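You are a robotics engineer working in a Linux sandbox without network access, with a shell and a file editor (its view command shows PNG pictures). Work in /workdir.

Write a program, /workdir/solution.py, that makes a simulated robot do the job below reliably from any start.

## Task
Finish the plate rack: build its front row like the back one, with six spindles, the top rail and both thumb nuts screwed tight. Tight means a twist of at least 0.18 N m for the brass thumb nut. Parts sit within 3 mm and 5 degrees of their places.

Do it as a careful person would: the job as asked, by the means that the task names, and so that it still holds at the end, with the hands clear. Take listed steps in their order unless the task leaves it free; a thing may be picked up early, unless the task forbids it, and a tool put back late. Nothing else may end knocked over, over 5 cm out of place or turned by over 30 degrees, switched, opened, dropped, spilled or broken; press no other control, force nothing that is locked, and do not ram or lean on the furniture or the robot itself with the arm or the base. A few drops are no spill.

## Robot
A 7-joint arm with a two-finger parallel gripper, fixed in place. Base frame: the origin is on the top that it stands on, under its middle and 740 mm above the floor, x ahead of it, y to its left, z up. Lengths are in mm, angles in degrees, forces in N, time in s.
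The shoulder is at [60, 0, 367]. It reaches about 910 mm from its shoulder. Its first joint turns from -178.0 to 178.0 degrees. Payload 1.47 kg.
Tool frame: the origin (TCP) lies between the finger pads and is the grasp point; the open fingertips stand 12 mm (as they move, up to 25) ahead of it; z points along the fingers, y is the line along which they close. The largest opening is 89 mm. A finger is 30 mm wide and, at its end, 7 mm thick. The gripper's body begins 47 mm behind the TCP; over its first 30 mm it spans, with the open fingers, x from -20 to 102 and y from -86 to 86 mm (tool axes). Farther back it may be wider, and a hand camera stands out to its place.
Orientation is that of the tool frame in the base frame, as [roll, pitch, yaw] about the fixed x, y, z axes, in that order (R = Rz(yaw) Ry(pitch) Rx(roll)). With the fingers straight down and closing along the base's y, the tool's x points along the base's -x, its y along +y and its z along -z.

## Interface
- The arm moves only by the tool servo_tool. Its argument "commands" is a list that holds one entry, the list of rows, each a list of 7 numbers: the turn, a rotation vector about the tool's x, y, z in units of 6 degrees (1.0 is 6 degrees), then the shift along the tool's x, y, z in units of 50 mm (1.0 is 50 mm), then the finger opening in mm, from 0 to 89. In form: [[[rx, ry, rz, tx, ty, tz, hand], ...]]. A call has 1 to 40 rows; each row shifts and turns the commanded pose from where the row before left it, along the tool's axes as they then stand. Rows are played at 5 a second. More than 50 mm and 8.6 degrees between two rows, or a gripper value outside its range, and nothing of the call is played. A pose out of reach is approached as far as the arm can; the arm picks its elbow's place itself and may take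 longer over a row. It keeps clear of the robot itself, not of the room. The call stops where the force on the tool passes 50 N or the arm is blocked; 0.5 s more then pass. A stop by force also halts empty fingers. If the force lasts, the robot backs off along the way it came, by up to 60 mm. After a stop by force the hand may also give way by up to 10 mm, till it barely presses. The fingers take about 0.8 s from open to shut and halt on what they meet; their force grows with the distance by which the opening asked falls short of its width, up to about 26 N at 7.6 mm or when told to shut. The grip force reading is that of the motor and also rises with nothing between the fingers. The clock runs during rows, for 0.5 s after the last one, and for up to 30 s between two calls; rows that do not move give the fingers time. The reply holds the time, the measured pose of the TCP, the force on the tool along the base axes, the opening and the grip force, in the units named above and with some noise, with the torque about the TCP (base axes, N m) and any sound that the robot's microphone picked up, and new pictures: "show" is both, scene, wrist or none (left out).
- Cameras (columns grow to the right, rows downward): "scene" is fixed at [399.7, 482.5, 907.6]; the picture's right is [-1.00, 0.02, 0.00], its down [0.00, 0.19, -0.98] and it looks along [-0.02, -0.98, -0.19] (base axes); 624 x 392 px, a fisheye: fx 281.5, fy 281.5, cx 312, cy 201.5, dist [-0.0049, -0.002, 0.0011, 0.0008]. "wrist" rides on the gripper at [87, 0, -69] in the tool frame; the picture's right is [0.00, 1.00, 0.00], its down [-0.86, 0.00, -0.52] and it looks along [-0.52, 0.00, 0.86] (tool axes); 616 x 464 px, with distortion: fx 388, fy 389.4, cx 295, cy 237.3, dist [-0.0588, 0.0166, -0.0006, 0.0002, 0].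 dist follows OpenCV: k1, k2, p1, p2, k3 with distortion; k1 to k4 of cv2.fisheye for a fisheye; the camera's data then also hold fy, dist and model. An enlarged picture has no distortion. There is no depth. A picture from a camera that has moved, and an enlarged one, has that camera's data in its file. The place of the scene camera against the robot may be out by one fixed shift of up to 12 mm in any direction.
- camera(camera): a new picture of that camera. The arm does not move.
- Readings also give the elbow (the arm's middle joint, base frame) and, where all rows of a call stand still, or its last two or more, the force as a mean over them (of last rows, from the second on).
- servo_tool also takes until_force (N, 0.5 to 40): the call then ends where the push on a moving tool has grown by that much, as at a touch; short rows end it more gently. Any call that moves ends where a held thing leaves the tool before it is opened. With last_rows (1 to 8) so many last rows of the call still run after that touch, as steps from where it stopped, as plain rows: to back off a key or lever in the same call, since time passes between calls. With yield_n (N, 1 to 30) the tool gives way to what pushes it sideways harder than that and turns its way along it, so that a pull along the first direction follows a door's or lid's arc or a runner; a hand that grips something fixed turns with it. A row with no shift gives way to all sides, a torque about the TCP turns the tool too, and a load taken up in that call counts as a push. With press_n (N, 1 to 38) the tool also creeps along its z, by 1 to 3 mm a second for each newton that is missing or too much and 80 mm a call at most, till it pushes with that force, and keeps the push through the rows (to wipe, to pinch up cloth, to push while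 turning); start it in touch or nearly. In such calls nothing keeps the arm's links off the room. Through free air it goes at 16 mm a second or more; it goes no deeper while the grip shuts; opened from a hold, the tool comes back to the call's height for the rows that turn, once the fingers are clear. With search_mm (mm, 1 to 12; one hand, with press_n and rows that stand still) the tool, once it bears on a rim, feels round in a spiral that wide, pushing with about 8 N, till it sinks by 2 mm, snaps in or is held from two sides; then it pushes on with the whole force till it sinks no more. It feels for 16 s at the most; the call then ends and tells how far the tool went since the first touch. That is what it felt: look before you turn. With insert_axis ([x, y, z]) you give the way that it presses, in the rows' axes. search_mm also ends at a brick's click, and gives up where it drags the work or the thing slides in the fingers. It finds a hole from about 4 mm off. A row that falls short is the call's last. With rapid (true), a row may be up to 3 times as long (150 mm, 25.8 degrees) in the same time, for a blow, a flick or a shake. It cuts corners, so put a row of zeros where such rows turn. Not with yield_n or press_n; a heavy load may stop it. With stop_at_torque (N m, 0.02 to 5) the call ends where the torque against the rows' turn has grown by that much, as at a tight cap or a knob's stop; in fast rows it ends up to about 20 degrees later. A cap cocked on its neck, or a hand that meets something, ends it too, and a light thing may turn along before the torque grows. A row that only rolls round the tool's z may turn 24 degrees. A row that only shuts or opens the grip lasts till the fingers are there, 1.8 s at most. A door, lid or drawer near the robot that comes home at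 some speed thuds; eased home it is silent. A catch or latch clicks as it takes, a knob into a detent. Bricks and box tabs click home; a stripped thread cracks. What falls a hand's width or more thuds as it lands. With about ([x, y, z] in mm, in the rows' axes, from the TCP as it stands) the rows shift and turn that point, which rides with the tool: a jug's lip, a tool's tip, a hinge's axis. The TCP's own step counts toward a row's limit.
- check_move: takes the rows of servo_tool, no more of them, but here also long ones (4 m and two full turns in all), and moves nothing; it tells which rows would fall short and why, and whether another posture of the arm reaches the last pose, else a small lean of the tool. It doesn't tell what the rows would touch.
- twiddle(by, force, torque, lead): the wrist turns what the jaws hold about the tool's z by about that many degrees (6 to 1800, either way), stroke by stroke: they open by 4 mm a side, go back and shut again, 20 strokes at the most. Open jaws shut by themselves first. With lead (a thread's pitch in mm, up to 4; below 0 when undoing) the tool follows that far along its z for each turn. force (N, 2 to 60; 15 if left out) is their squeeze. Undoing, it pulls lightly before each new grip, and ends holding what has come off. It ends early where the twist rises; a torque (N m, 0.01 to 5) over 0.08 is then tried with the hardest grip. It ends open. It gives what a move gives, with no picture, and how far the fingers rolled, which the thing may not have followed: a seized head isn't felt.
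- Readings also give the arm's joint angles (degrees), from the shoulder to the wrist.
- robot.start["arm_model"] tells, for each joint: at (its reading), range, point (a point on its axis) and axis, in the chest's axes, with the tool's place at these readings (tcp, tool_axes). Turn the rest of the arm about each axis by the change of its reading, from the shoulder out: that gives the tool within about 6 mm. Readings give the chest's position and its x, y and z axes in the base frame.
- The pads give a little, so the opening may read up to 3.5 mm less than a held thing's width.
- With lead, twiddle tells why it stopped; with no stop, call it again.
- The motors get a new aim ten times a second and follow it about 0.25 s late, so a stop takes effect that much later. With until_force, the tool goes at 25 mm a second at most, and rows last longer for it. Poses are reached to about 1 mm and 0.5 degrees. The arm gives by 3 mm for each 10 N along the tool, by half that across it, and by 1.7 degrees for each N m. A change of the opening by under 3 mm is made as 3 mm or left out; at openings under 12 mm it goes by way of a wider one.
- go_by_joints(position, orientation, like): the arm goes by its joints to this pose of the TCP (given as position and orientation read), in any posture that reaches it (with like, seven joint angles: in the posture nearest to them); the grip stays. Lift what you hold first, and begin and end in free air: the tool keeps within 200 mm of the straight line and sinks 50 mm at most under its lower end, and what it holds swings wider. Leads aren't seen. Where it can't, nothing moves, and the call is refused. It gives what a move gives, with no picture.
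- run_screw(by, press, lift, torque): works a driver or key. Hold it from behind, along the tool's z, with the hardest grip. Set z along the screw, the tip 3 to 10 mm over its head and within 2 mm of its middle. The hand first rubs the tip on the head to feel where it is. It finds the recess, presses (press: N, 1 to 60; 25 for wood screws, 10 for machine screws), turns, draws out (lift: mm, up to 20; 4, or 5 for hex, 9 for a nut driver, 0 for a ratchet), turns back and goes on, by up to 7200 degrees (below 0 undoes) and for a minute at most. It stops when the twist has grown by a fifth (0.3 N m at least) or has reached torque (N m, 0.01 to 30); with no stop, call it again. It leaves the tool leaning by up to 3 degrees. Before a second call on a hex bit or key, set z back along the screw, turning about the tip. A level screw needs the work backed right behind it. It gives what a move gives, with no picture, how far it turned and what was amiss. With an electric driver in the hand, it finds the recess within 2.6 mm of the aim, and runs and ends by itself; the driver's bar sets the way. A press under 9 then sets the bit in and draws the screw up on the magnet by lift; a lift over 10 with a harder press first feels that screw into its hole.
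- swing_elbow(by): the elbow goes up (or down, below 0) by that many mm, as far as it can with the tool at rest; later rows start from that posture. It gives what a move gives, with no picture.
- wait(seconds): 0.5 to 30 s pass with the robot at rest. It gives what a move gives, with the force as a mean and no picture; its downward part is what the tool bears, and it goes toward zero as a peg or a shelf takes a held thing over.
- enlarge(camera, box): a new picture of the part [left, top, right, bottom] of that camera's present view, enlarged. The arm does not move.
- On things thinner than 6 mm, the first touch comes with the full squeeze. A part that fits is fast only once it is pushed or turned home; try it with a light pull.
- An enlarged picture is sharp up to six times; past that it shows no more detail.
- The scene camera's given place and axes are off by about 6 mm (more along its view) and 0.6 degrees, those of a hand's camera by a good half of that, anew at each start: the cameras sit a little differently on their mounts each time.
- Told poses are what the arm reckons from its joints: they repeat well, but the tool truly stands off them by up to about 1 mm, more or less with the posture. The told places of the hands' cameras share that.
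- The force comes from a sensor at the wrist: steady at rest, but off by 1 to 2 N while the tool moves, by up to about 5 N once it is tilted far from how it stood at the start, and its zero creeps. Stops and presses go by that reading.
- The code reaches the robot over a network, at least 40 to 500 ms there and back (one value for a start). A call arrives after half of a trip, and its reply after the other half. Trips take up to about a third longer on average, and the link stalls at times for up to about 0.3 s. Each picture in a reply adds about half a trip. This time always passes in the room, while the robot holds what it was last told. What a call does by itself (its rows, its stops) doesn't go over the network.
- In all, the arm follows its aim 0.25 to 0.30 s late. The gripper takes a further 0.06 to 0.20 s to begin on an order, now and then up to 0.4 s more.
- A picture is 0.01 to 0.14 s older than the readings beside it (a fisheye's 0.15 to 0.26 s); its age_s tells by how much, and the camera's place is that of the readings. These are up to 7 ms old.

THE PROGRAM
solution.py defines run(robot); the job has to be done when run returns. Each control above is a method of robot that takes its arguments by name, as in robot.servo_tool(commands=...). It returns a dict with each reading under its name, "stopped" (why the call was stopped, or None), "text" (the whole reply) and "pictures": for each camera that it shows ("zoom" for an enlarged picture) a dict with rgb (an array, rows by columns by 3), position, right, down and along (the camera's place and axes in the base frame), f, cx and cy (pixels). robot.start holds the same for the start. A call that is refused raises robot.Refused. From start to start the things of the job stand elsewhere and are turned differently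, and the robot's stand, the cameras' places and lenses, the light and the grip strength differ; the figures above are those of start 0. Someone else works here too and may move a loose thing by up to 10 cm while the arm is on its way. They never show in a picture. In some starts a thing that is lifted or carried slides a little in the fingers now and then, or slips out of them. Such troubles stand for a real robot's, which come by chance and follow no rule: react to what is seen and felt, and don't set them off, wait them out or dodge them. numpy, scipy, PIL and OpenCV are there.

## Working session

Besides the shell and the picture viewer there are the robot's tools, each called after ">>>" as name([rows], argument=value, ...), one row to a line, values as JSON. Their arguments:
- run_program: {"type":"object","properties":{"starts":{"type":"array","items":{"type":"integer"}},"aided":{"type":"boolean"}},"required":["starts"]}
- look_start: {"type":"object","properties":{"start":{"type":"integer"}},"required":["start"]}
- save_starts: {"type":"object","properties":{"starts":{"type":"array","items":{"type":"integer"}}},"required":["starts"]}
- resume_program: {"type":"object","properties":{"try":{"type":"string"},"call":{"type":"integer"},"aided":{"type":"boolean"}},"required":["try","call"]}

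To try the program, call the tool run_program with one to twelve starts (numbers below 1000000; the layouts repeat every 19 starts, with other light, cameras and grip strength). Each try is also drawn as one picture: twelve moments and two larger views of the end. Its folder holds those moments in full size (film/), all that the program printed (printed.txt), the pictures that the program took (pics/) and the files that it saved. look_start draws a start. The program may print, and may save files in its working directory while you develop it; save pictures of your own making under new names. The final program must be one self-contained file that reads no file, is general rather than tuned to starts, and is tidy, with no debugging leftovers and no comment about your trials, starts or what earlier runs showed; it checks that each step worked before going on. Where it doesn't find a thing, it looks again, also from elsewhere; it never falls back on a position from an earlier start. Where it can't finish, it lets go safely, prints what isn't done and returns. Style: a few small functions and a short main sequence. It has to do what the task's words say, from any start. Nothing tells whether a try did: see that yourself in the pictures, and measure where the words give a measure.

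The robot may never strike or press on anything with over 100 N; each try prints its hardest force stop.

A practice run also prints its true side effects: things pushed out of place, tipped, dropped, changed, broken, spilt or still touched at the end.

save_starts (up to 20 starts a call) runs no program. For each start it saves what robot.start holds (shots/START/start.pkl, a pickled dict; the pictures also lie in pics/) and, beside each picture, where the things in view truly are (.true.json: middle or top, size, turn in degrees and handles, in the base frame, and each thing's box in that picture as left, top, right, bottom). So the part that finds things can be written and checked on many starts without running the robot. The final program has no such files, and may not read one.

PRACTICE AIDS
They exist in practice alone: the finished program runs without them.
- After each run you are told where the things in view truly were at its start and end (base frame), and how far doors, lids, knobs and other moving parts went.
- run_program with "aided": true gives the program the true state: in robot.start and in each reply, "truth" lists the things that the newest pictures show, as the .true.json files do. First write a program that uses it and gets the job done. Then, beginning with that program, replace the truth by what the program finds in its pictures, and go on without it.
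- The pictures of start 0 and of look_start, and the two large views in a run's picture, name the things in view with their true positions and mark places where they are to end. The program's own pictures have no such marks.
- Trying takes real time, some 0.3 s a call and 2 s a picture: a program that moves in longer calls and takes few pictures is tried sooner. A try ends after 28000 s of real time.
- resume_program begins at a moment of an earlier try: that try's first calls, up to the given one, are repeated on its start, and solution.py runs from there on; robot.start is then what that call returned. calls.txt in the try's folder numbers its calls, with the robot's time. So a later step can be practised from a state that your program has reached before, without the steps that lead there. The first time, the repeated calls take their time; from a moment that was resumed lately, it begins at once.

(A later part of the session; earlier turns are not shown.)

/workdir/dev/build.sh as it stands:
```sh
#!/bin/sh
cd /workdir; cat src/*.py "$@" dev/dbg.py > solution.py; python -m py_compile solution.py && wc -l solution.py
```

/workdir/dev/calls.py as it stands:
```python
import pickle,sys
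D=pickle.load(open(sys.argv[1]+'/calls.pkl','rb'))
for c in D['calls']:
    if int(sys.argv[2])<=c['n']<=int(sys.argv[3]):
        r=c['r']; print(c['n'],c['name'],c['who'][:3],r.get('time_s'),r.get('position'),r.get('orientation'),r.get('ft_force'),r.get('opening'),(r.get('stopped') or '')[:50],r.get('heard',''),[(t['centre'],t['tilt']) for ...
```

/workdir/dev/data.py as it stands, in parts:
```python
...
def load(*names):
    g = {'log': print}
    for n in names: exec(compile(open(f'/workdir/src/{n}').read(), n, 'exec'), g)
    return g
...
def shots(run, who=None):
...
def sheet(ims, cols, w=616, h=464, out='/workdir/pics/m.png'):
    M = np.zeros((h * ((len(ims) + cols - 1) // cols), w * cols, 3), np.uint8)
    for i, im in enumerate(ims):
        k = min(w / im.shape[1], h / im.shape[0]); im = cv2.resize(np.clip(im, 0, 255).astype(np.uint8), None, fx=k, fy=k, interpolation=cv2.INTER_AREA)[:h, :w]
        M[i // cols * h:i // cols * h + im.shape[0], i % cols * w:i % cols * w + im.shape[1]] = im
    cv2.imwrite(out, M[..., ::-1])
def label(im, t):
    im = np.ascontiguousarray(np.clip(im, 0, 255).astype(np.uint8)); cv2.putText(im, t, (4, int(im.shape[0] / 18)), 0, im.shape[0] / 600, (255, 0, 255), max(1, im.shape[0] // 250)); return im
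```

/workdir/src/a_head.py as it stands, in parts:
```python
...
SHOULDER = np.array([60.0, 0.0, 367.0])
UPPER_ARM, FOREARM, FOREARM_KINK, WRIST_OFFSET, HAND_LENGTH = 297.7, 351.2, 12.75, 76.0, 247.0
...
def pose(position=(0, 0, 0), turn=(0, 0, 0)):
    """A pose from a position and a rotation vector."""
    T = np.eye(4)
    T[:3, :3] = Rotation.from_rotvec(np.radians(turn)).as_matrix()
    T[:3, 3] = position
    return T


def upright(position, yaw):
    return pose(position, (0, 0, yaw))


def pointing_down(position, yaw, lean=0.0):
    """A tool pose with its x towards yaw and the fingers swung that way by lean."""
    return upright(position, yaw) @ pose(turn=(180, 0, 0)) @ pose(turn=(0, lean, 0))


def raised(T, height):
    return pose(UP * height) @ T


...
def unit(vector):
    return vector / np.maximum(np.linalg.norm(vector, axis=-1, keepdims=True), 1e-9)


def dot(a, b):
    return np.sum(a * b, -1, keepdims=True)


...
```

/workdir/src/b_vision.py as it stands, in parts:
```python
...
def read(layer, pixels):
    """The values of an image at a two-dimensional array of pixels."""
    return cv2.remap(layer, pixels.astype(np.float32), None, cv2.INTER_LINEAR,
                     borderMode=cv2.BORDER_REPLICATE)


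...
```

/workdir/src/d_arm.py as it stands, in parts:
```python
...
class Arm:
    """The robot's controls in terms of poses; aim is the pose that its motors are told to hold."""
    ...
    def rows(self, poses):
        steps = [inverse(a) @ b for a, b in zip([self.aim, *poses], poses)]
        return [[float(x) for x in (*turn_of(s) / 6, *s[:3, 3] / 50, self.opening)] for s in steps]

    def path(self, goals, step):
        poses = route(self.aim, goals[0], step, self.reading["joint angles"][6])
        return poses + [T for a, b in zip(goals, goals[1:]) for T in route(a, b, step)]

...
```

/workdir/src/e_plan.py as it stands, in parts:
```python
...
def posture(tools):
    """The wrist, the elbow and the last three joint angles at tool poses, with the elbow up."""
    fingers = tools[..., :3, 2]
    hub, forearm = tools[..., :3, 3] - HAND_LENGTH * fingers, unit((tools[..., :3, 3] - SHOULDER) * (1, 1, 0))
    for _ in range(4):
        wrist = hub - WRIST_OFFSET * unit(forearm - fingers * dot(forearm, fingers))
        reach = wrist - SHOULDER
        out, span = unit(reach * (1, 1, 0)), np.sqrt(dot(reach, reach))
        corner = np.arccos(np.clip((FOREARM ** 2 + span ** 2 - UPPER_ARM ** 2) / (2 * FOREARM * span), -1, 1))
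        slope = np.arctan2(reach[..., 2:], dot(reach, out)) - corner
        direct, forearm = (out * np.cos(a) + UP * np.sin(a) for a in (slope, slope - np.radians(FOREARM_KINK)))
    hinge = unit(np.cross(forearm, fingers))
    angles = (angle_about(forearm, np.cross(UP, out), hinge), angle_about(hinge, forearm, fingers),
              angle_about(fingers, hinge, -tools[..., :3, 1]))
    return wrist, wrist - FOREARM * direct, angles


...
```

>>> run_program(starts=[27,37,21,34,19,20], aided=true)

```text
start 27: the program ran to its end; ended at 339 s after 195 calls; force stops 0; side effects: none; picture: runs/018_start27/film.png
truly, at the start (base frame, mm): plate rack middle [350.0, 112.0, 111.0], turned -89.0 degrees; maple spindle middle [272.0, 351.0, 100.0], turned -89.0 degrees; maple spindle middle [342.0, 352.0, 100.0], turned -89.0 degrees; maple spindle middle [412.0, 353.0, 100.0], turned -89.0 degrees; maple spindle middle [279.0, -129.0, 100.0], turned -89.0 degrees; maple spindle middle [349.0, -128.0, 100.0], turned -89.0 degrees; maple spindle middle [419.0, -127.0, 100.0], turned -89.0 degrees; walnut top rail middle [195.0, 109.0, 33.0], turned -89.0 degrees; brass thumb nut middle [182.0, 330.0, 22.0], turned -5.0 degrees; brass thumb nut middle [204.0, -131.0, 22.0], turned -89.0 degrees
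truly, at the end (base frame, mm): plate rack middle [350.0, 112.0, 111.0], turned -89.0 degrees; maple spindle middle [290.0, 132.0, 104.0], turned -119.0 degrees; maple spindle middle [289.0, 174.0, 104.0], turned -103.0 degrees; maple spindle middle [289.0, 216.0, 104.0], turned -89.0 degrees; maple spindle middle [291.0, 90.0, 104.0], turned -29.0 degrees; maple spindle middle [291.0, 48.0, 104.0], turned -29.0 degrees; maple spindle middle [292.0, 6.0, 104.0], turned -43.0 degrees; walnut top rail middle [195.0, 109.0, 33.0], turned -89.0 degrees; brass thumb nut middle [182.0, 330.0, 22.0], turned -5.0 degrees; brass thumb nut middle [204.0, -131.0, 22.0], turned -89.0 degrees; plate rack kit board middle [315.0, 111.0, 19.0], turned -89.0 degrees
<run_path>.Trouble: the top rail is out of reach
end 195 337.1

start 37: the program ran to its end; ended at 63 s after 28 calls; force stops 0; side effects: none; picture: runs/018_start37/film.png
truly, at the start (base frame, mm): plate rack middle [344.0, 158.0, 111.0], turned -89.0 degrees; maple spindle middle [266.0, 398.0, 100.0], turned -89.0 degrees; maple spindle middle [336.0, 398.0, 100.0], turned -89.0 degrees; maple spindle middle [406.0, 399.0, 100.0], turned -89.0 degrees; maple spindle middle [271.0, -82.0, 100.0], turned -89.0 degrees; maple spindle middle [341.0, -82.0, 100.0], turned -89.0 degrees; maple spindle middle [411.0, -81.0, 100.0], turned -89.0 degrees; walnut top rail middle [189.0, 157.0, 33.0], turned -89.0 degrees; brass thumb nut middle [198.0, 412.0, 22.0], turned 54.0 degrees; brass thumb nut middle [196.0, -83.0, 22.0], turned -89.0 degrees; plate rack kit board middle [309.0, 158.0, 19.0], turned -89.0 degrees
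truly, at the end (base frame, mm): plate rack middle [344.0, 158.0, 111.0], turned -89.0 degrees; maple spindle middle [266.0, 398.0, 100.0], turned -89.0 degrees; maple spindle middle [336.0, 398.0, 100.0], turned -89.0 degrees; maple spindle middle [406.0, 399.0, 100.0], turned -89.0 degrees; maple spindle middle [271.0, -82.0, 100.0], turned -89.0 degrees; maple spindle middle [341.0, -82.0, 100.0], turned -89.0 degrees; maple spindle middle [411.0, -81.0, 100.0], turned -89.0 degrees; walnut top rail middle [189.0, 157.0, 33.0], turned -89.0 degrees; brass thumb nut middle [198.0, 412.0, 22.0], turned 54.0 degrees; brass thumb nut middle [196.0, -83.0, 22.0], turned -89.0 degrees; plate rack kit board middle [309.0, 158.0, 19.0], turned -89.0 degrees
<run_path>.Trouble: the arm was stopped: out of reach, approached as far as the arm can
end 28 62.8

start 21: the program ran to its end; ended at 47 s after 25 calls; force stops 0; side effects: none; picture: runs/018_start21/film.png
truly, at the start (base frame, mm): plate rack middle [358.0, 155.0, 111.0], turned -92.0 degrees; maple spindle middle [292.0, 398.0, 100.0], turned -92.0 degrees; maple spindle middle [362.0, 395.0, 100.0], turned -92.0 degrees; maple spindle middle [432.0, 393.0, 100.0], turned -92.0 degrees; maple spindle middle [275.0, -82.0, 100.0], turned -92.0 degrees; maple spindle middle [344.0, -84.0, 100.0], turned -92.0 degrees; maple spindle middle [414.0, -87.0, 100.0], turned -92.0 degrees; walnut top rail middle [203.0, 161.0, 33.0], turned -92.0 degrees; brass thumb nut middle [217.0, 401.0, 22.0], turned -92.0 degrees; brass thumb nut middle [200.0, -79.0, 22.0], turned -92.0 degrees; plate rack kit board middle [323.0, 157.0, 19.0], turned -92.0 degrees; cup hinge middle [520.0, 535.0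, 22.0], turned -94.0 degrees; cup hinge middle [570.0, 533.0, 22.0], turned -88.0 degrees
truly, at the end (base frame, mm): plate rack middle [358.0, 155.0, 111.0], turned -92.0 degrees; maple spindle middle [292.0, 398.0, 100.0], turned -92.0 degrees; maple spindle middle [432.0, 393.0, 100.0], turned -92.0 degrees; maple spindle middle [275.0, -82.0, 100.0], turned -92.0 degrees; maple spindle middle [344.0, -84.0, 100.0], turned -92.0 degrees; maple spindle middle [414.0, -87.0, 100.0], turned -92.0 degrees; walnut top rail middle [203.0, 161.0, 33.0], turned -92.0 degrees; brass thumb nut middle [217.0, 401.0, 22.0], turned -92.0 degrees; brass thumb nut middle [200.0, -79.0, 22.0], turned -92.0 degrees; plate rack kit board middle [323.0, 157.0, 19.0], turned -92.0 degrees
<run_path>.Trouble: the arm was stopped: out of reach, approached as far as the arm can
end 25 47.3

start 34: the program ran to its end; ended at 258 s after 142 calls; force stops 0; side effects: plate spindle3 is still touched; picture: runs/018_start34/film.png
truly, at the start (base frame, mm): plate rack middle [585.0, 88.0, 231.0], turned 87.0 degrees; maple spindle middle [646.0, -156.0, 220.0], turned 87.0 degrees; maple spindle middle [576.0, -152.0, 220.0], turned 87.0 degrees; maple spindle middle [506.0, -148.0, 220.0], turned 87.0 degrees; maple spindle middle [674.0, 323.0, 220.0], turned 87.0 degrees; maple spindle middle [604.0, 327.0, 220.0], turned 87.0 degrees; maple spindle middle [534.0, 331.0, 220.0], turned 87.0 degrees; walnut top rail middle [740.0, 79.0, 153.0], turned 87.0 degrees; brass thumb nut middle [721.0, -161.0, 142.0], turned 87.0 degrees; brass thumb nut middle [749.0, 319.0, 142.0], turned 87.0 degrees; plate rack kit board middle [620.0, 86.0, 139.0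], turned 87.0 degrees; cup hinge middle [380.0, -283.0, 142.0], turned 92.0 degrees; cup hinge middle [328.0, -287.0, 142.0], turned 93.0 degrees; cup hinge middle [430.0, -285.0, 142.0], turned 85.0 degrees
truly, at the end (base frame, mm): plate rack middle [585.0, 88.0, 231.0], turned 87.0 degrees; maple spindle middle [644.0, 63.0, 224.0], turned 132.0 degrees; maple spindle middle [641.0, 21.0, 224.0], turned 132.0 degrees; maple spindle middle [602.0, -40.0, 264.0], turned 129.0 degrees; maple spindle middle [674.0, 323.0, 220.0], turned 87.0 degrees; maple spindle middle [604.0, 327.0, 220.0], turned 87.0 degrees; maple spindle middle [534.0, 331.0, 220.0], turned 87.0 degrees; walnut top rail middle [740.0, 79.0, 153.0], turned 87.0 degrees; brass thumb nut middle [721.0, -161.0, 142.0], turned 87.0 degrees; brass thumb nut middle [749.0, 319.0, 142.0], turned 87.0 degrees; plate rack kit board middle [620.0, 86.0, 139.0], turned 87.0 degrees; cup hinge middle [430.0, -285.0, 142.0], turned 85.0 degrees; cup hinge middle [380.0, -283.0, 142.0], turned 92.0 degrees; cup hinge middle [433.0, -358.0, 142.0], turned 88.0 degrees; cup hinge middle [328.0, -287.0, 142.0], turned 93.0 degrees
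<run_path>.Trouble: the spindle does not go into its place
end 142 257.3

start 19: the program ran to its end; ended at 301 s after 144 calls; force stops 0; side effects: none; picture: runs/018_start19/film.png
truly, at the start (base frame, mm): plate rack middle [574.0, 78.0, 231.0], turned 90.0 degrees; maple spindle middle [648.0, -163.0, 220.0], turned 90.0 degrees; maple spindle middle [578.0, -162.0, 220.0], turned 90.0 degrees; maple spindle middle [508.0, -162.0, 220.0], turned 90.0 degrees; maple spindle middle [650.0, 317.0, 220.0], turned 90.0 degrees; maple spindle middle [580.0, 318.0, 220.0], turned 90.0 degrees; maple spindle middle [510.0, 318.0, 220.0], turned 90.0 degrees; walnut top rail middle [729.0, 77.0, 153.0], turned 90.0 degrees; brass thumb nut middle [723.0, -163.0, 142.0], turned 90.0 degrees; brass thumb nut middle [725.0, 317.0, 142.0], turned 90.0 degrees; plate rack kit board middle [609.0, 77.0, 139.0], turned 90.0 degrees
truly, at the end (base frame, mm): plate rack middle [574.0, 78.0, 231.0], turned 90.0 degrees; maple spindle middle [634.0, 56.0, 224.0], turned 134.0 degrees; maple spindle middle [634.0, 14.0, 224.0], turned 129.0 degrees; maple spindle middle [634.0, -28.0, 224.0], turned 75.0 degrees; maple spindle middle [634.0, 98.0, 224.0], turned 88.0 degrees; maple spindle middle [634.0, 140.0, 224.0], turned 90.0 degrees; maple spindle middle [634.0, 182.0, 224.0], turned 89.0 degrees; walnut top rail middle [729.0, 77.0, 153.0], turned 90.0 degrees; brass thumb nut middle [723.0, -163.0, 142.0], turned 90.0 degrees; brass thumb nut middle [725.0, 317.0, 142.0], turned 90.0 degrees; plate rack kit board middle [609.0, 77.0, 139.0], turned 90.0 degrees
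<run_path>.Trouble: the rack was not found again
end 144 300.4

start 20: the program ran to its end; ended at 208 s after 124 calls; force stops 0; side effects: plate spindle2 is still touched; picture: runs/018_start20/film.png
truly, at the start (base frame, mm): plate rack middle [562.0, 87.0, 231.0], turned 91.0 degrees; maple spindle middle [639.0, -152.0, 220.0], turned 91.0 degrees; maple spindle middle [569.0, -152.0, 220.0], turned 91.0 degrees; maple spindle middle [499.0, -153.0, 220.0], turned 91.0 degrees; maple spindle middle [635.0, 328.0, 220.0], turned 91.0 degrees; maple spindle middle [565.0, 327.0, 220.0], turned 91.0 degrees; maple spindle middle [495.0, 327.0, 220.0], turned 91.0 degrees; walnut top rail middle [717.0, 89.0, 153.0], turned 91.0 degrees; brass thumb nut middle [714.0, -151.0, 142.0], turned 91.0 degrees; brass thumb nut middle [710.0, 329.0, 142.0], turned 91.0 degrees; cup hinge middle [430.0, -285.0, 142.0], turned 85.0 degrees; cup hinge middle [380.0, -283.0, 142.0], turned 92.0 degrees; cup hinge middle [328.0, -287.0, 142.0], turned 93.0 degrees; cup hinge middle [433.0, -358.0, 142.0], turned 88.0 degrees; cup hinge middle [381.0, -362.0, 142.0], turned 91.0 degrees; cup hinge middle [330.0, -360.0, 142.0], turned 85.0 degrees
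truly, at the end (base frame, mm): plate rack middle [562.0, 87.0, 231.0], turned 91.0 degrees; maple spindle middle [622.0, 67.0, 224.0], turned 132.0 degrees; maple spindle middle [628.0, 28.0, 233.0], turned 130.0 degrees; maple spindle middle [499.0, -153.0, 220.0], turned 91.0 degrees; maple spindle middle [635.0, 328.0, 220.0], turned 91.0 degrees; maple spindle middle [565.0, 327.0, 220.0], turned 91.0 degrees; maple spindle middle [495.0, 327.0, 220.0], turned 91.0 degrees; walnut top rail middle [717.0, 89.0, 153.0], turned 91.0 degrees; brass thumb nut middle [714.0, -151.0, 142.0], turned 91.0 degrees; brass thumb nut middle [710.0, 329.0, 142.0], turned 91.0 degrees; plate rack kit board middle [597.0, 88.0, 139.0], turned 91.0 degrees; cup hinge middle [430.0, -285.0, 142.0], turned 85.0 degrees; cup hinge middle [380.0, -283.0, 142.0], turned 92.0 degrees
<run_path>.Trouble: the spindle does not go into its place
end 124 207.9
```

```bash
cd /workdir; for s in 27 34 20; do echo "== $s"; grep -v "level\|File\|\^\^\|~~" runs/018_start$s/log.txt | cut -c1-170 | head -48; done; for s in 37 21 19; do echo "== $s"; grep -v "level\|File\|\^\^\|~~" runs/018_start$s/log.txt | cut -c1-330 | tail -12; done
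```

```text
== 27
[22 43s] calib [12, 12, 12, 11, 11] 0.1 [ 0.1  2.1 -1.8] [-0.1  0.2 -0.3]
[35 65s] stock 6 [('spi', -240.0, -73.0, 3.0), ('spi', -240.0, -4.0, 4.0), ('spi', -240.0, 65.0, 3.0), ('thu', -222.0, -164.0, 2.0), ('spi', 240.0, -6.0, 2.0), ('spi', 24
[35 65s] option spindle 0.07 r 410.0 lean -12.0 x 0.0 span 392.0 [-1. 51. -2.]
[39 73s] hover spindle 0.73 [-4.4  1.1 -0.1]
[48 90s] held spindle 0.66 [20.5  0.6 -2.5] [ 0.2 -6.4  0. ] true-seen [-5.6 -3.6  0. ] tilt 1
[51 97s] lowered spindle 17.1 [-0.2, -0.4, 0.5]
[55 99s] held spindle 0.94 [-15.6  -0.4   0.4] [-0.1  5.4 -0. ] true-seen [0.8 0.4 0.6] tilt 6
[60 111s] lowered spindle -0.7 [-0.3, -0.2, 0.8]
[62 115s] option spindle 0.0 r 450.0 lean 0.0 x 0.0 span 378.0 [-0. 37.  6.]
[66 119s] hover spindle 0.73 [ 0.6  0.1 -0.1]
[75 136s] held spindle 0.67 [ 1.4 -0.   0.6] [ 0.1 -1.4 -0. ] true-seen [-0.6 -0.2 -5. ] tilt 0
[80 147s] lowered spindle 4.4 [0.6, 0.3, 0.3]
[84 149s] held spindle 0.73 [ 3.3  0.2 -1.5] [-0.  -1.6  0. ] true-seen [ 0.7  0.7 -3.3] tilt 0
[89 161s] lowered spindle 2.7 [0.4, -0.4, 0.4]
[91 164s] option spindle 0.0 r 497.0 lean 0.0 x 0.0 span 425.0 [-0. 40. -1.]
[95 168s] hover spindle 0.66 [ 0.7 -0.6 -0.1]
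[106 189s] held spindle 0.66 [ 0.2  0.9 -2.5] [ 0.2  0.  -0. ] true-seen [-1.  -0.7 -0.7] tilt 0
[111 198s] lowered spindle 16.5 [-0.1, 0.0, -0.1]
[115 200s] held spindle 0.76 [-0.1  0.  -0.6] [ 0.  -0.3 -0. ] true-seen [-0.3  0.1 -0.3] tilt 1
[120 212s] lowered spindle 0.3 [0.3, -0.4, 0.5]
[122 216s] option spindle 0.07 r 255.0 lean -12.0 x 0.0 span 240.0 [-1. 47. -2.]
[127 222s] hover spindle 0.7 [-5.3  0.3  0.2]
[136 239s] held spindle 0.64 [18.8  0.9 -3.3] [ 0.4 -5.9  0. ] true-seen [-3.9 -2.9 -0.2] tilt 0
[141 248s] lowered spindle 16.5 [0.0, 0.1, -0.5]
[145 250s] held spindle 0.94 [-14.8  -0.4  -0.5] [-0.2  4.  -0. ] true-seen [3.5 2.2 2.2] tilt 6
[149 261s] lowered spindle -2.2 [-0.6, -0.3, 0.0]
[151 265s] option spindle 0.07 r 316.0 lean -12.0 x 0.0 span 299.0 [ 1. 47.  4.]
[155 269s] hover spindle 0.68 [ 2.6  0.5 -0. ]
[165 287s] held spindle 0.62 [-1.5  0.3 -1.4] [ 0.3 -0.3 -0. ] true-seen [-0.4  0.1 -1.6] tilt 0
[168 297s] lowered spindle 0.7 [0.0, 0.1, 0.2]
[170 300s] option spindle 0.08 r 380.0 lean -12.0 x -0.0 span 362.0 [-1. 50. -3.]
[174 305s] hover spindle 0.66 [ 2.5 -0.3 -0. ]
[183 322s] held spindle 0.69 [-1.9 -0.4 -2.2] [-0. -0.  0.] true-seen [-0.5 -0.4 -0.1] tilt 0
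[186 331s] lowered spindle -0.1 [-0.3, -0.5, 0.3]
[190 337s] recheck 6 0.03 [-0.  -0.2 -0. ] [0. 0. 0.]
[190 337s] option top rail 0.83 r 202.0 lean -24.0 x -42.0 span 230.0 [-30.  28.  -6.]
[191 337s]   ! check_move ['can_reach', 'choose_grasp', 'take']  {'would fall short': "row 22 (row 22: the arm would meet the robot's body; short by 19.0 mm and 0.0 degre
[191 337s] option top rail 1.97 r 174.0 lean -24.0 x 0.0 span 201.0 [-41.  25.  -3.]
[192 337s]   ! check_move ['can_reach', 'choose_grasp', 'take']  {'would fall short': "row 22 (row 22: the arm would meet the robot's body; short by 19.0 mm and 0.0 degre
[192 337s] option top rail 6.61 r 202.0 lean -12.0 x -42.0 span 193.0 [-43.  13.  -4.]
[193 337s]   ! check_move ['can_reach', 'choose_grasp', 'take']  {'would fall short': "row 20 (row 20: the arm would meet the robot's body; short by 17.0 mm and 0.0 degre
[193 337s] option top rail 14.0 r 151.0 lean -24.0 x 42.0 span 178.0 [-56.  24.   1.]
[194 337s]   ! check_move ['can_reach', 'choose_grasp', 'take']  {'would fall short': "row 22 (row 22: the arm would meet the robot's body; short by 20.0 mm and 0.0 degre
[194 337s] option top rail 22.71 r 174.0 lean -12.0 x 0.0 span 181.0 [-61.  12.   1.]
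[195 337s]   ! check_move ['can_reach', 'choose_grasp', 'take']  {'would fall short': "row 20 (row 20: the arm would meet the robot's body; short by 18.0 mm and 0.0 degre
[195 337s] option top rail 32.93 r 202.0 lean 24.0 x -42.0 span 230.0 [-30.  28. 174.]
[195 337s] option top rail 33.67 r 202.0 lean 0.0 x -42.0 span 287.0 [  0.   8. -43.]
[195 337s] option top rail 36.04 r 202.0 lean -0.0 x -42.0 span 287.0 [  0.   8. 137.]
== 34
[17 35s] calib [10, 12, 11, 12, 11] 0.1 [-3.6 -0.9  1.3] [-0.2  0.  -0.3]
[32 59s] stock 6 [('spi', -240.0, -74.0, 2.0), ('spi', -240.0, -4.0, 3.0), ('spi', -240.0, 65.0, 3.0), ('thu', -240.0, -150.0, 0.0), ('spi', 240.0, -6.0, 2.0), ('spi', 23
[32 59s] option spindle 0.01 r 607.0 lean 0.0 x -0.0 span 557.0 [-0. 67.  3.]
[37 70s] hover spindle 0.72 [-4.3 -0.2  0.1]
[46 87s] held spindle 0.62 [ 4.5 -0.3 -0.6] [-0.  -2.1  0. ] true-seen [ 2.9  0.9 -0.9] tilt 0
[48 96s] lowered spindle 2.2 [0.0, 0.0, 0.4]
[50 99s] option spindle 0.01 r 538.0 lean -0.0 x 0.0 span 493.0 [-0. 61.  3.]
[54 104s] hover spindle 0.7 [-3.8 -0.3  0.1]
[64 123s] held spindle 0.65 [ 4.  -0.3 -1.1] [-0.  -2.1  0. ] true-seen [ 2.2  0.6 -0.7] tilt 0
[69 137s] lowered spindle 1.8 [0.1, 0.1, 1.0]
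[71 140s] option spindle 0.02 r 471.0 lean -0.0 x -0.0 span 430.0 [-0. 57. -0.]
[75 145s] hover spindle 0.67 [-4.3  0.2  0.1]
[83 162s] held spindle 0.61 [19.2  1.2 -1.4] [ 0.4 -5.1  0. ] true-seen [-7.3 -4.3 -0.8] tilt 0
[86 170s] lowered spindle 18.6 [-0.2, -0.3, 1.3]
[90 173s] held spindle 0.46 [-0.8 -0.  -0. ] [-0.   0.3 -0. ] true-seen [-6.4 -4.7 -0.4] tilt 5
[95 184s] lowered spindle 18.6 [-0.2, 0.0, 0.8]
[99 186s] held spindle 0.47 [-0.9  0.1  0. ] [ 0.   0.3 -0. ] true-seen [-7.  -4.3 -0. ] tilt 5
[102 194s] lowered spindle 18.5 [0.0, -0.1, 0.9]
[106 196s] held spindle 0.43 [-0.9  0.3 -0.2] [ 0.1  0.2 -0. ] true-seen [-6.2 -4.2  0.5] tilt 5
[109 204s] lowered spindle 18.4 [-0.3, 0.1, 0.8]
[113 206s] held spindle 0.41 [-1.   0.3 -0.4] [ 0.1  0.2 -0. ] true-seen [-6.6 -4.8  0.1] tilt 5
[116 214s] lowered spindle 18.2 [-0.3, 0.1, 0.8]
[120 216s] held spindle 0.47 [19.1  0.3 -4.1] [ 0.1 -6.9  0.1] true-seen [-15.6  -8.8   5. ] tilt 6
[125 228s] lowered spindle 10.4 [0.1, -0.1, 0.6]
[129 231s] held spindle 0.33 [-1.  -0.1 -1.6] [ 0.  -0.6 -0. ] true-seen [-11.8  -6.9   7.3] tilt 12
[134 243s] lowered spindle 11.5 [-0.4, -0.1, 0.5]
[138 245s] held spindle 0.47 [20.9  0.6  0.6] [ 0.  -6.8  0.1] true-seen [-23.8 -14.    6. ] tilt 12
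[141 255s] lowered spindle 5.5 [-0.5, -0.2, 0.5]
[142 257s] EXC t recent call last):
    _run(spy)
    fit_spindle(arm, kit, x)
    seat(arm, kit, Spindle, held, goal, stand_off)
    raise Trouble(f"the {kind.name} does not go into its place")
<run_path>.Trouble: the spindle does not go into its place

== 20
[19 39s] calib [10, 12, 9, 11, 12] 0.1 [-1.8 -0.2 -1.7] [-0.4  0.2  0.2]
[33 60s] stock 6 [('spi', -240.0, 63.0, 4.0), ('spi', -240.0, -75.0, 3.0), ('spi', -239.0, -5.0, 3.0), ('thu', -240.0, -151.0, 1.0), ('spi', 240.0, -5.0, 3.0), ('spi', 24
[33 60s] option spindle 0.01 r 598.0 lean 0.0 x 0.0 span 549.0 [-0. 66.  0.]
[38 70s] hover spindle 0.66 [ 1.6 -0.5 -0.1]
[47 87s] held spindle 0.57 [ 1.5 -0.5 -0.5] [-0.1 -2.  -0. ] true-seen [ 1.1  0.9 -2.1] tilt 1
[50 97s] lowered spindle 2.2 [0.0, 0.4, 0.9]
[52 101s] option spindle 0.02 r 531.0 lean -0.0 x 0.0 span 486.0 [-0. 60. -1.]
[57 107s] hover spindle 0.67 [ 1.2 -0.9 -0. ]
[66 124s] held spindle 0.41 [20.6 -0.5  1.2] [-0.2 -6.3 -0. ] true-seen [ 13.8   3.1 -31.6] tilt 18
[69 131s] lowered spindle 24.3 [-0.4, 0.0, 0.5]
[73 133s] held spindle 0.5 [ 0.7 -0.8 -0.5] [-0.2 -0.5  0. ] true-seen [ 23.   11.4 -29.5] tilt 19
[76 140s] lowered spindle 23.8 [-0.3, -0.7, 1.0]
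[80 142s] held spindle 0.49 [ 0.5 -0.7 -0.9] [-0.1 -0.3  0. ] true-seen [ 23.2  12.3 -28.4] tilt 19
[82 148s] lowered spindle 21.5 [-0.5, -0.7, 0.8]
[86 150s] held spindle 0.54 [12.5 -0.2  3.1] [ 0.  -6.3 -0. ] true-seen [ 20.3  11.1 -31.3] tilt 19
[91 160s] lowered spindle 19.1 [0.1, -0.4, -0.1]
[95 162s] held spindle 0.54 [22.2  0.6 -0.4] [ 0.3 -6.6 -0. ] true-seen [ 10.    6.1 -22.7] tilt 18
[100 173s] lowered spindle 15.5 [0.2, -0.4, 0.3]
[104 175s] held spindle 0.49 [0.9 1.  0.2] [ 0.4 -0.5  0. ] true-seen [ 17.9   9.7 -20.6] tilt 21
[107 183s] lowered spindle 13.4 [0.3, -0.7, 1.2]
[111 185s] held spindle 0.49 [1.2 0.4 1.2] [ 0.2 -0.5  0. ] true-seen [ 17.5   9.5 -21.6] tilt 21
[114 193s] lowered spindle 14.6 [0.5, -0.6, 0.5]
[118 195s] held spindle 0.47 [ 0.4  0.1 -0.1] [ 0.1 -0.4  0. ] true-seen [ 18.6  11.  -21.8] tilt 21
[123 206s] lowered spindle 14.5 [0.4, -0.5, 0.5]
[124 208s] EXC t recent call last):
    _run(spy)
    fit_spindle(arm, kit, x)
    seat(arm, kit, Spindle, held, goal, stand_off)
    raise Trouble(f"the {kind.name} does not go into its place")
<run_path>.Trouble: the spindle does not go into its place

== 37
[20 45s] calib [12, 12, 12, 11, 11] 0.11 [-3.4  3.4  1. ] [-0.6  0.  -0.3]
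[28 63s]   ! servo_tool ['play', 'move', 'look_from']  {'out of reach, approached as far as the arm can': 'row 20 (row 20: joint 2 at its end (1 is at the shoulder); short by 22.0 mm and 4.0 degrees)'} [220.9, -27.3, 348.8] 88.9 [-5.9, -115.6, -0.5, 176.1, -2.6, 89.3, 3.8]
    return [look_from(arm, viewpoint(arm, apply(around, (x, y, 0)), away)) for x, y in ((-70, 0), (40, -85), (40, 85))]
    arm.move(tool)
    raise Trouble(f"the arm was stopped: {stopped}")
<run_path>.Trouble: the arm was stopped: out of reach, approached as far as the arm can

== 21
[17 30s] calib [9, 10, 12, 11, 11] 0.1 [-1.3  2.5 -1.5] [-0.3 -0.  -0.2]
[25 47s]   ! servo_tool ['play', 'move', 'look_from']  {'out of reach, approached as far as the arm can': 'row 20 (row 20: joint 2 at its end (1 is at the shoulder); short by 19.0 mm and 3.0 degrees)'} [222.9, -29.5, 349.1] 88.7 [4.2, -115.7, -3.3, 176.1, -10.9, 89.8, 12.7]
    return [look_from(arm, viewpoint(arm, apply(around, (x, y, 0)), away)) for x, y in ((-70, 0), (40, -85), (40, 85))]
    arm.move(tool)
    raise Trouble(f"the arm was stopped: {stopped}")
<run_path>.Trouble: the arm was stopped: out of reach, approached as far as the arm can

== 19
[119 248s] lowered spindle -0.1 [0.1, -0.2, 0.8]
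[121 252s] option spindle 0.0 r 550.0 lean -0.0 x 0.0 span 504.0 [ 0. 62.  5.]
[125 256s] hover spindle 0.63 [-0.   0.7 -0.1]
[133 273s] held spindle 0.85 [ 0.1  1.  -1.2] [ 0.3 -0.2 -0. ] true-seen [ 0.1  0.6 -0.3] tilt 0
[135 283s] lowered spindle 0.3 [0.8, -0.4, 0.8]
[144 300s] EXC Traceback (most recent call last):
    _run(spy)
    fit_rail(arm, kit)
    recheck_rack(arm, kit)
    raise Trouble("the rack was not found again")
<run_path>.Trouble: the rack was not found again
```

```bash
cd /workdir; cat > dev/show.py <<'E'
import sys; sys.path.insert(0,'dev')
from data import *
ims=[]
for a in sys.argv[1:]:
    run,ns=a.split(':'); S={s.n:s for s in shots(glob.glob('runs/'+run)[0])}
    ims+=[label(S[int(n)].load().rgb,f'{run} {n}') for n in ns.split(',')]
sheet(ims,4,w=460,h=345)
E
python dev/show.py 018*27:39,46,47,48 018*34:75,81,82,83 018*20:57,64,65,66 018*19:139,142,144; python dev/calls.py runs/018_start20 57 66 | cut -c1-250
```

```text
57 camera ['look', 'take', 'fit_spindle'] None None None None None   []
58 servo_tool ['play', 'move', 'place'] 109.0 [569.2, -153.4, 341.9] [179.9, 0.2, -15.8] [-0.3, -0.4, 0.3] 29.5   []
59 servo_tool ['play', 'move', 'place'] 110.5 [570.1, -152.7, 340.9] [179.9, 0.2, -15.8] [-0.2, -0.1, 0.3] 29.5   []
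60 servo_tool ['play', 'feel_down', 'take'] 113.6 [570.5, -152.8, 290.4] [179.9, 0.2, -15.8] [-0.3, -0.1, 0.3] 29.5   []
61 servo_tool ['play', 'grip', 'take'] 115.3 [570.5, -152.8, 290.5] [179.9, 0.2, -15.5] [-0.2, -0.3, 0.1] 12.1   []
62 servo_tool ['play', 'move', 'fit_spindle'] 117.4 [570.1, -152.9, 324.2] [179.9, 0.2, -15.6] [-0.5, 0.0, 0.0] 12.1   []
63 servo_tool ['play', 'move', 'fit_spindle'] 124.1 [610.1, 17.6, 323.4] [-179.9, 0.3, 30.3] [0.0, -0.4, 0.2] 12.1   [([633.0, 26.0, 224.0], 18)]
64 camera ['look', 'measure_held', 'seat'] None None None None None   [([633.0, 26.0, 224.0], 18)]
65 enlarge ['zoom', 'measure_held', 'seat'] None None None None None   [([633.0, 26.0, 224.0], 18)]
66 enlarge ['zoom', 'measure_held', 'seat'] None None None None None   [([633.0, 26.0, 224.0], 18)]Traceback (most recent call last):
  File "/workdir/dev/show.py", line 6, in <module>
    ims+=[label(S[int(n)].load().rgb,f'{run} {n}') for n in ns.split(',')]
                ~^^^^^^^^
KeyError: 142
```

View /workdir/pics/m.png

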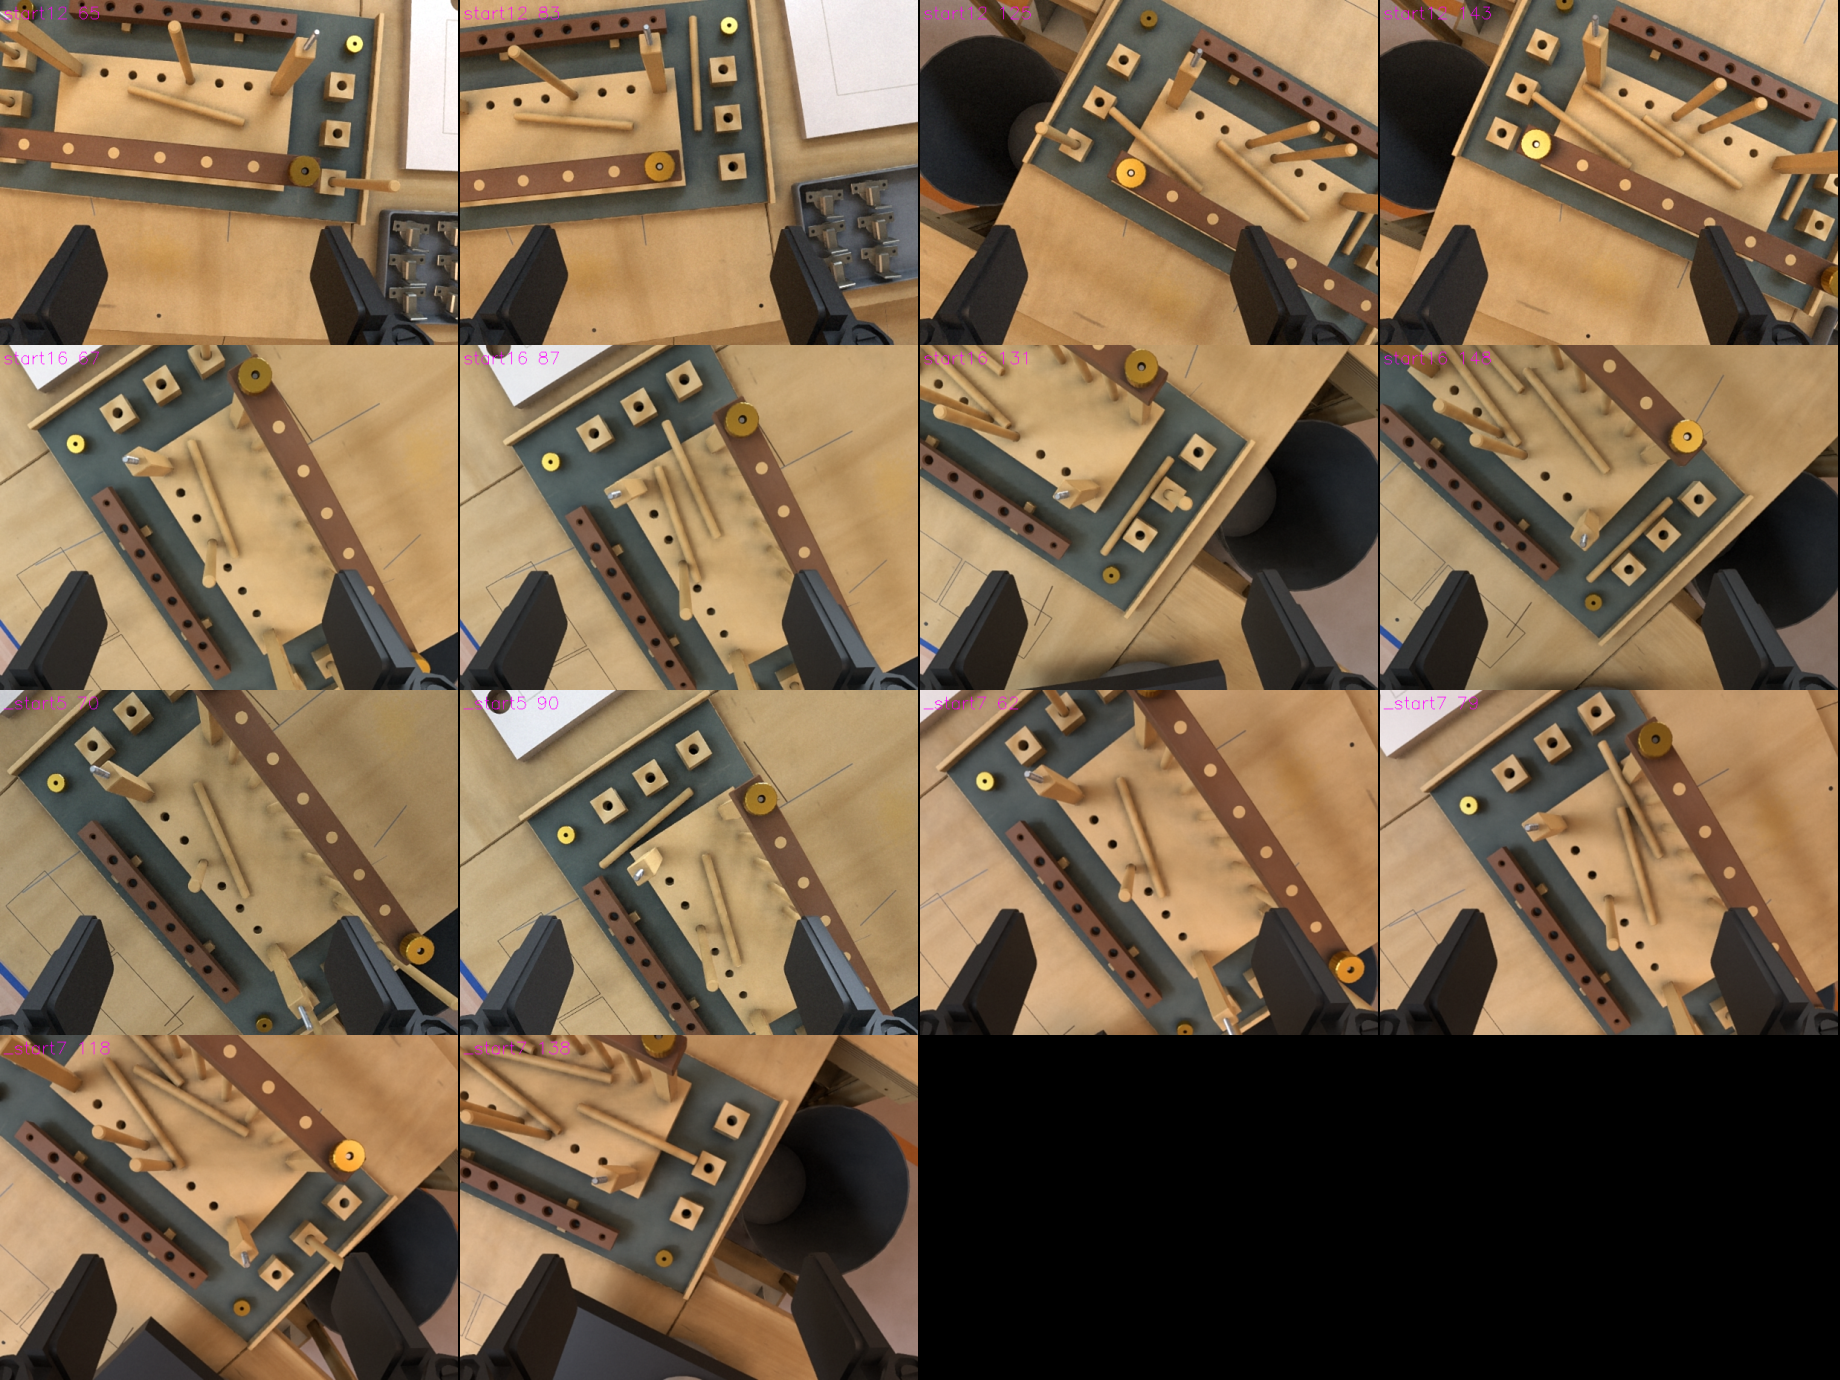

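```bash
cd /workdir; sed -i 's/ims+=\[label(S\[int(n)\].load().rgb,f.{run} {n}.) for n in ns.split(.,.)\]/ims+=[label(S[k].load().rgb,f"{run} {k}") for n in ns.split(",") for k in [min(S,key=lambda k:abs(k-int(n)))]]/' dev/show.py; rm pics/m.png; python dev/show.py 018*27:39,46,47,48 018*34:75,81,82,83 018*20:57,64,65,66 018*19:139,142,144
```

```text
(no output)
```

View /workdir/pics/m.png

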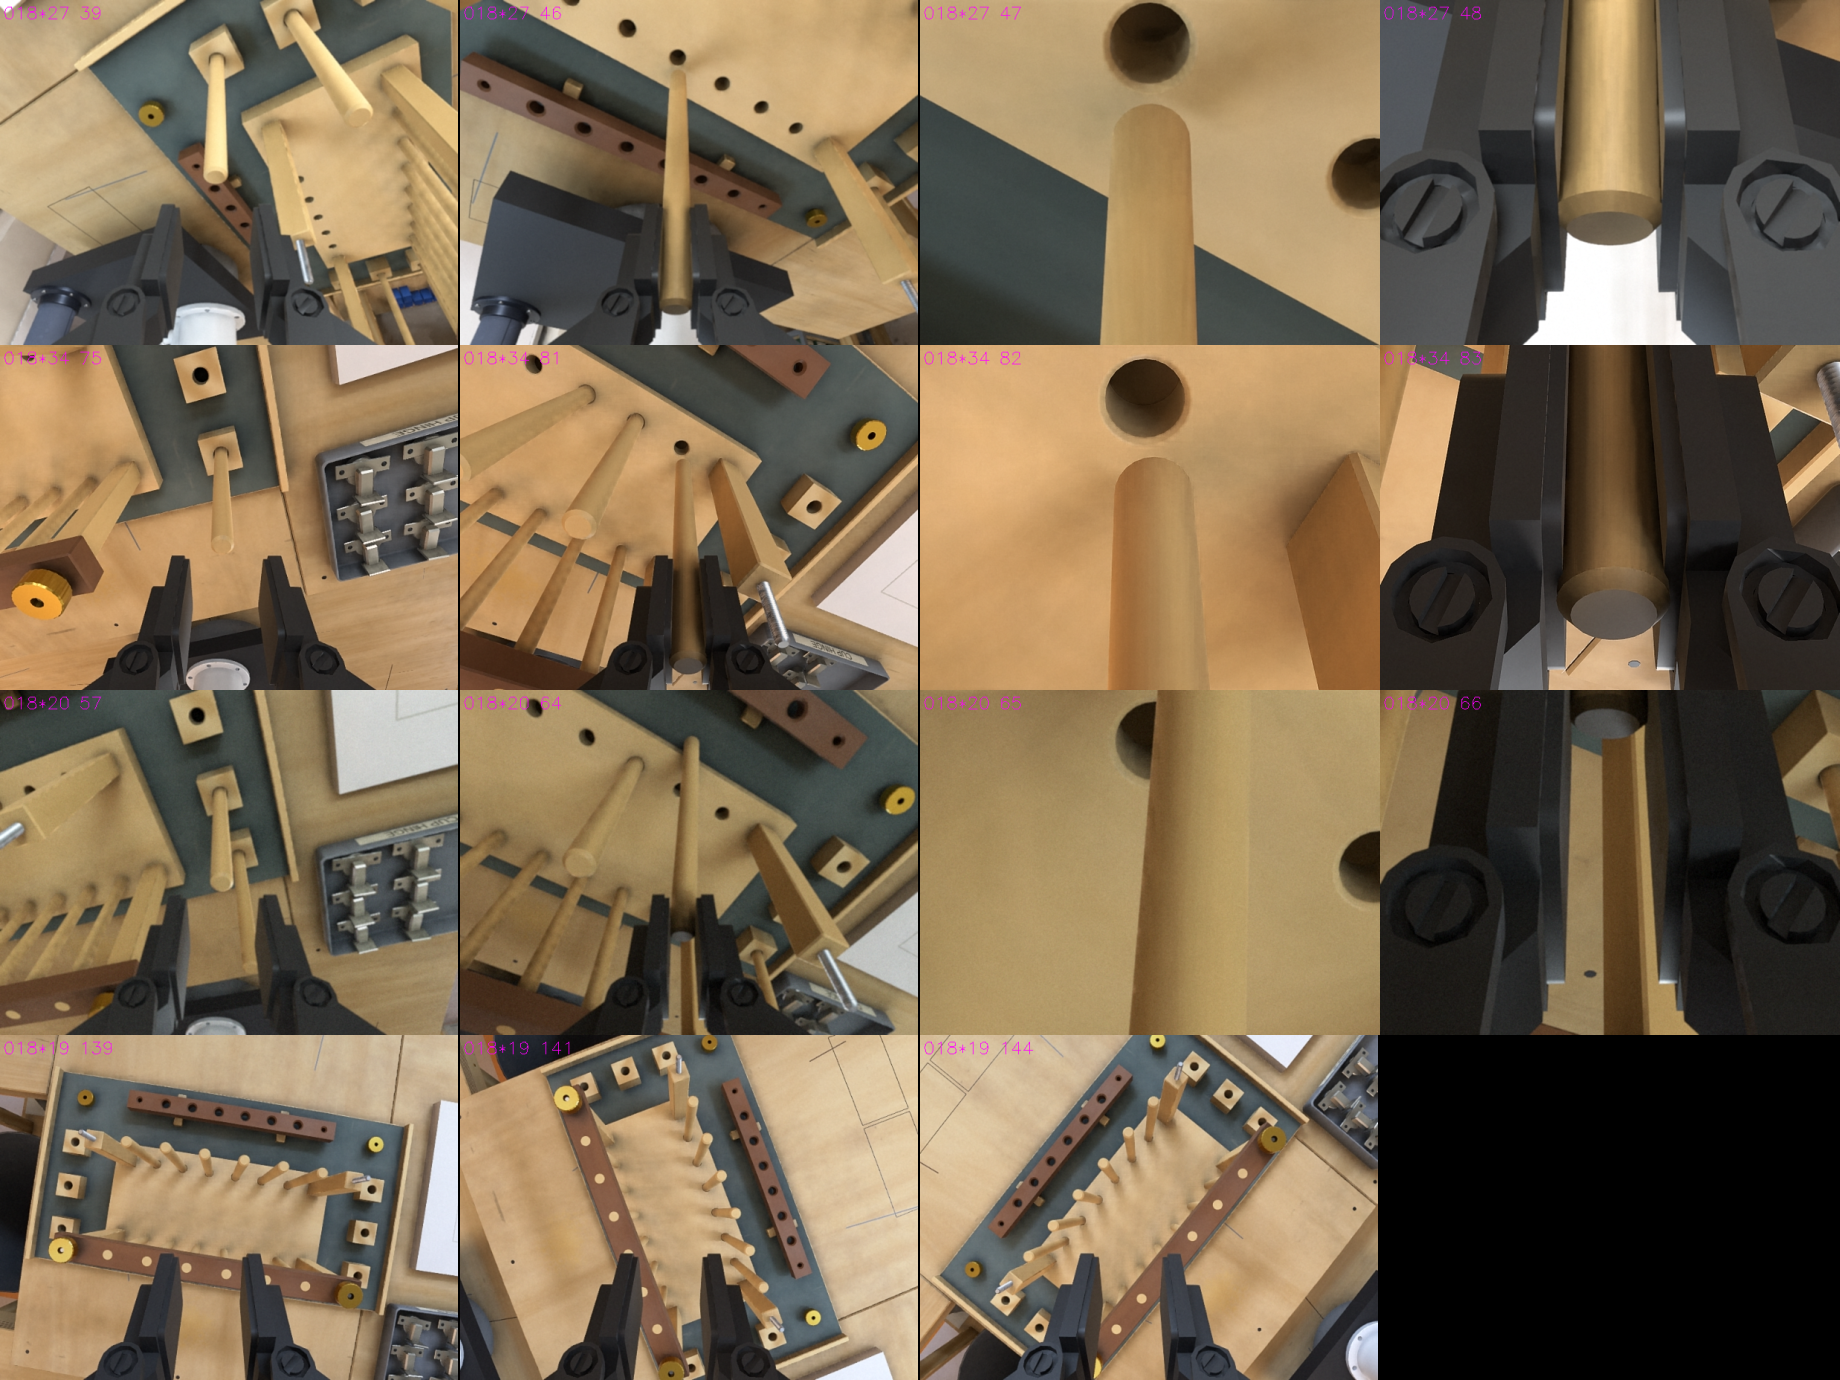

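```bash
cd /workdir; python - <<'E'
p='src/e_plan.py'; s=open(p).read()
s=s.replace('''    hub, forearm = tools[..., :3, 3] - HAND_LENGTH * fingers, unit((tools[..., :3, 3] - SHOULDER) * (1, 1, 0))
    for _ in range(4):''','''    hub = tools[..., :3, 3] - HAND_LENGTH * fingers
    forearm = ahead = unit((tools[..., :3, 3] - SHOULDER) * (1, 1, 0))
    for _ in range(4):''')
s=s.replace("out, span = unit(reach * (1, 1, 0)), np.sqrt(dot(reach, reach))","out, span = unit(reach * (1, 1, 0)) * np.sign(dot(reach, ahead)), np.sqrt(dot(reach, reach))")
open(p,'w').write(s)
E
cat > dev/exp_probe.py <<'E'


def run(robot):
    import re
    arm = Arm(robot)
    for z in (47, 90, 140):
      out = []
      for y in (-250, -200, -150, -100, 0, 100, 150, 200, 250, 300, 350):
        yaw = 90 if y > 0 else -90
        lean = -30 if abs(y) < 220 else 0
        arm.opening = 40
        far = pointing_down((330, y, z), yaw, lean)
        poses = arm.path([raised(far, 200), far], 45)
        n0 = len(poses[::-3]); poses = poses[::-3][::-1] + [pose((-8 * k, 0, 0)) @ far for k in range(1, 30)]
        r = robot.check_move(commands=[arm.rows(poses[:40])])
        t = r.get('would fall short', '')
        m = re.search(r'row (\d+): ([^;]*);', t)
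        out.append((y, 330 - 8 * (int(m.group(1)) - n0), m.group(2)[-12:]) if m else (y, None))
      print(z, out)
    rail = upright((195, 109, 24), -89)
    for x in (-126, -105, -84, -42, 0, 84, 126):
        out = []
        for lean in (0, -12, -24, -36):
            for roll in (0, 8, 15):
                g = rail @ upright((x, 0, 0), 180 if x < 100 else 0) @ pose((0, 0, 9), (roll if x < 100 else -roll, 0, 0)) @ pointing_down((0, 0, 14), 0, lean)
                poses = arm.path([raised(g, 200), raised(g, 80), g], 45)
                t = robot.check_move(commands=[arm.rows(poses[::-1][:40][::-1])]).get('would fall short', '')
                m = re.findall(r'short by ([\d.]+)', t)
                out.append(f"{lean}/{roll}:{m[-1] if m else 'ok'}")
        print(x, ' '.join(out))
E
dev/build.sh dev/exp_probe.py
```

```text
1134 solution.py
```

>>> resume_program(try="018_start27", call=187)

```text
start 27: the program crashed; ended at 333 s after 0 calls; force stops 0; side effects: none; picture: runs/019_start27/film.png
truly, at the start (base frame, mm): plate rack middle [350.0, 112.0, 111.0], turned -89.0 degrees; maple spindle middle [272.0, 351.0, 100.0], turned -89.0 degrees; maple spindle middle [342.0, 352.0, 100.0], turned -89.0 degrees; maple spindle middle [412.0, 353.0, 100.0], turned -89.0 degrees; maple spindle middle [279.0, -129.0, 100.0], turned -89.0 degrees; maple spindle middle [349.0, -128.0, 100.0], turned -89.0 degrees; maple spindle middle [419.0, -127.0, 100.0], turned -89.0 degrees; walnut top rail middle [195.0, 109.0, 33.0], turned -89.0 degrees; brass thumb nut middle [182.0, 330.0, 22.0], turned -5.0 degrees; brass thumb nut middle [204.0, -131.0, 22.0], turned -89.0 degrees
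truly, at the end (base frame, mm): plate rack middle [350.0, 112.0, 111.0], turned -89.0 degrees; maple spindle middle [290.0, 132.0, 104.0], turned -119.0 degrees; maple spindle middle [289.0, 174.0, 104.0], turned -103.0 degrees; maple spindle middle [289.0, 216.0, 104.0], turned -89.0 degrees; maple spindle middle [291.0, 90.0, 104.0], turned -29.0 degrees; maple spindle middle [291.0, 48.0, 104.0], turned -29.0 degrees; maple spindle middle [292.0, 5.0, 104.0], turned -43.0 degrees; walnut top rail middle [195.0, 109.0, 33.0], turned -89.0 degrees; brass thumb nut middle [182.0, 330.0, 22.0], turned -5.0 degrees; brass thumb nut middle [204.0, -131.0, 22.0], turned -89.0 degrees; plate rack kit board middle [315.0, 111.0, 19.0], turned -89.0 degrees
KeyError: 'wrist'
Traceback (most recent call last):
  File "solution.py", line 1132, in run
    pickle.dump(dict(calls=CALLS, correction=STATE['arm'].correction, mount=STATE['arm'].mount, extra=STATE.get('extra'),
                                             ~~~~~^^^^^^^
KeyError: 'arm'
```

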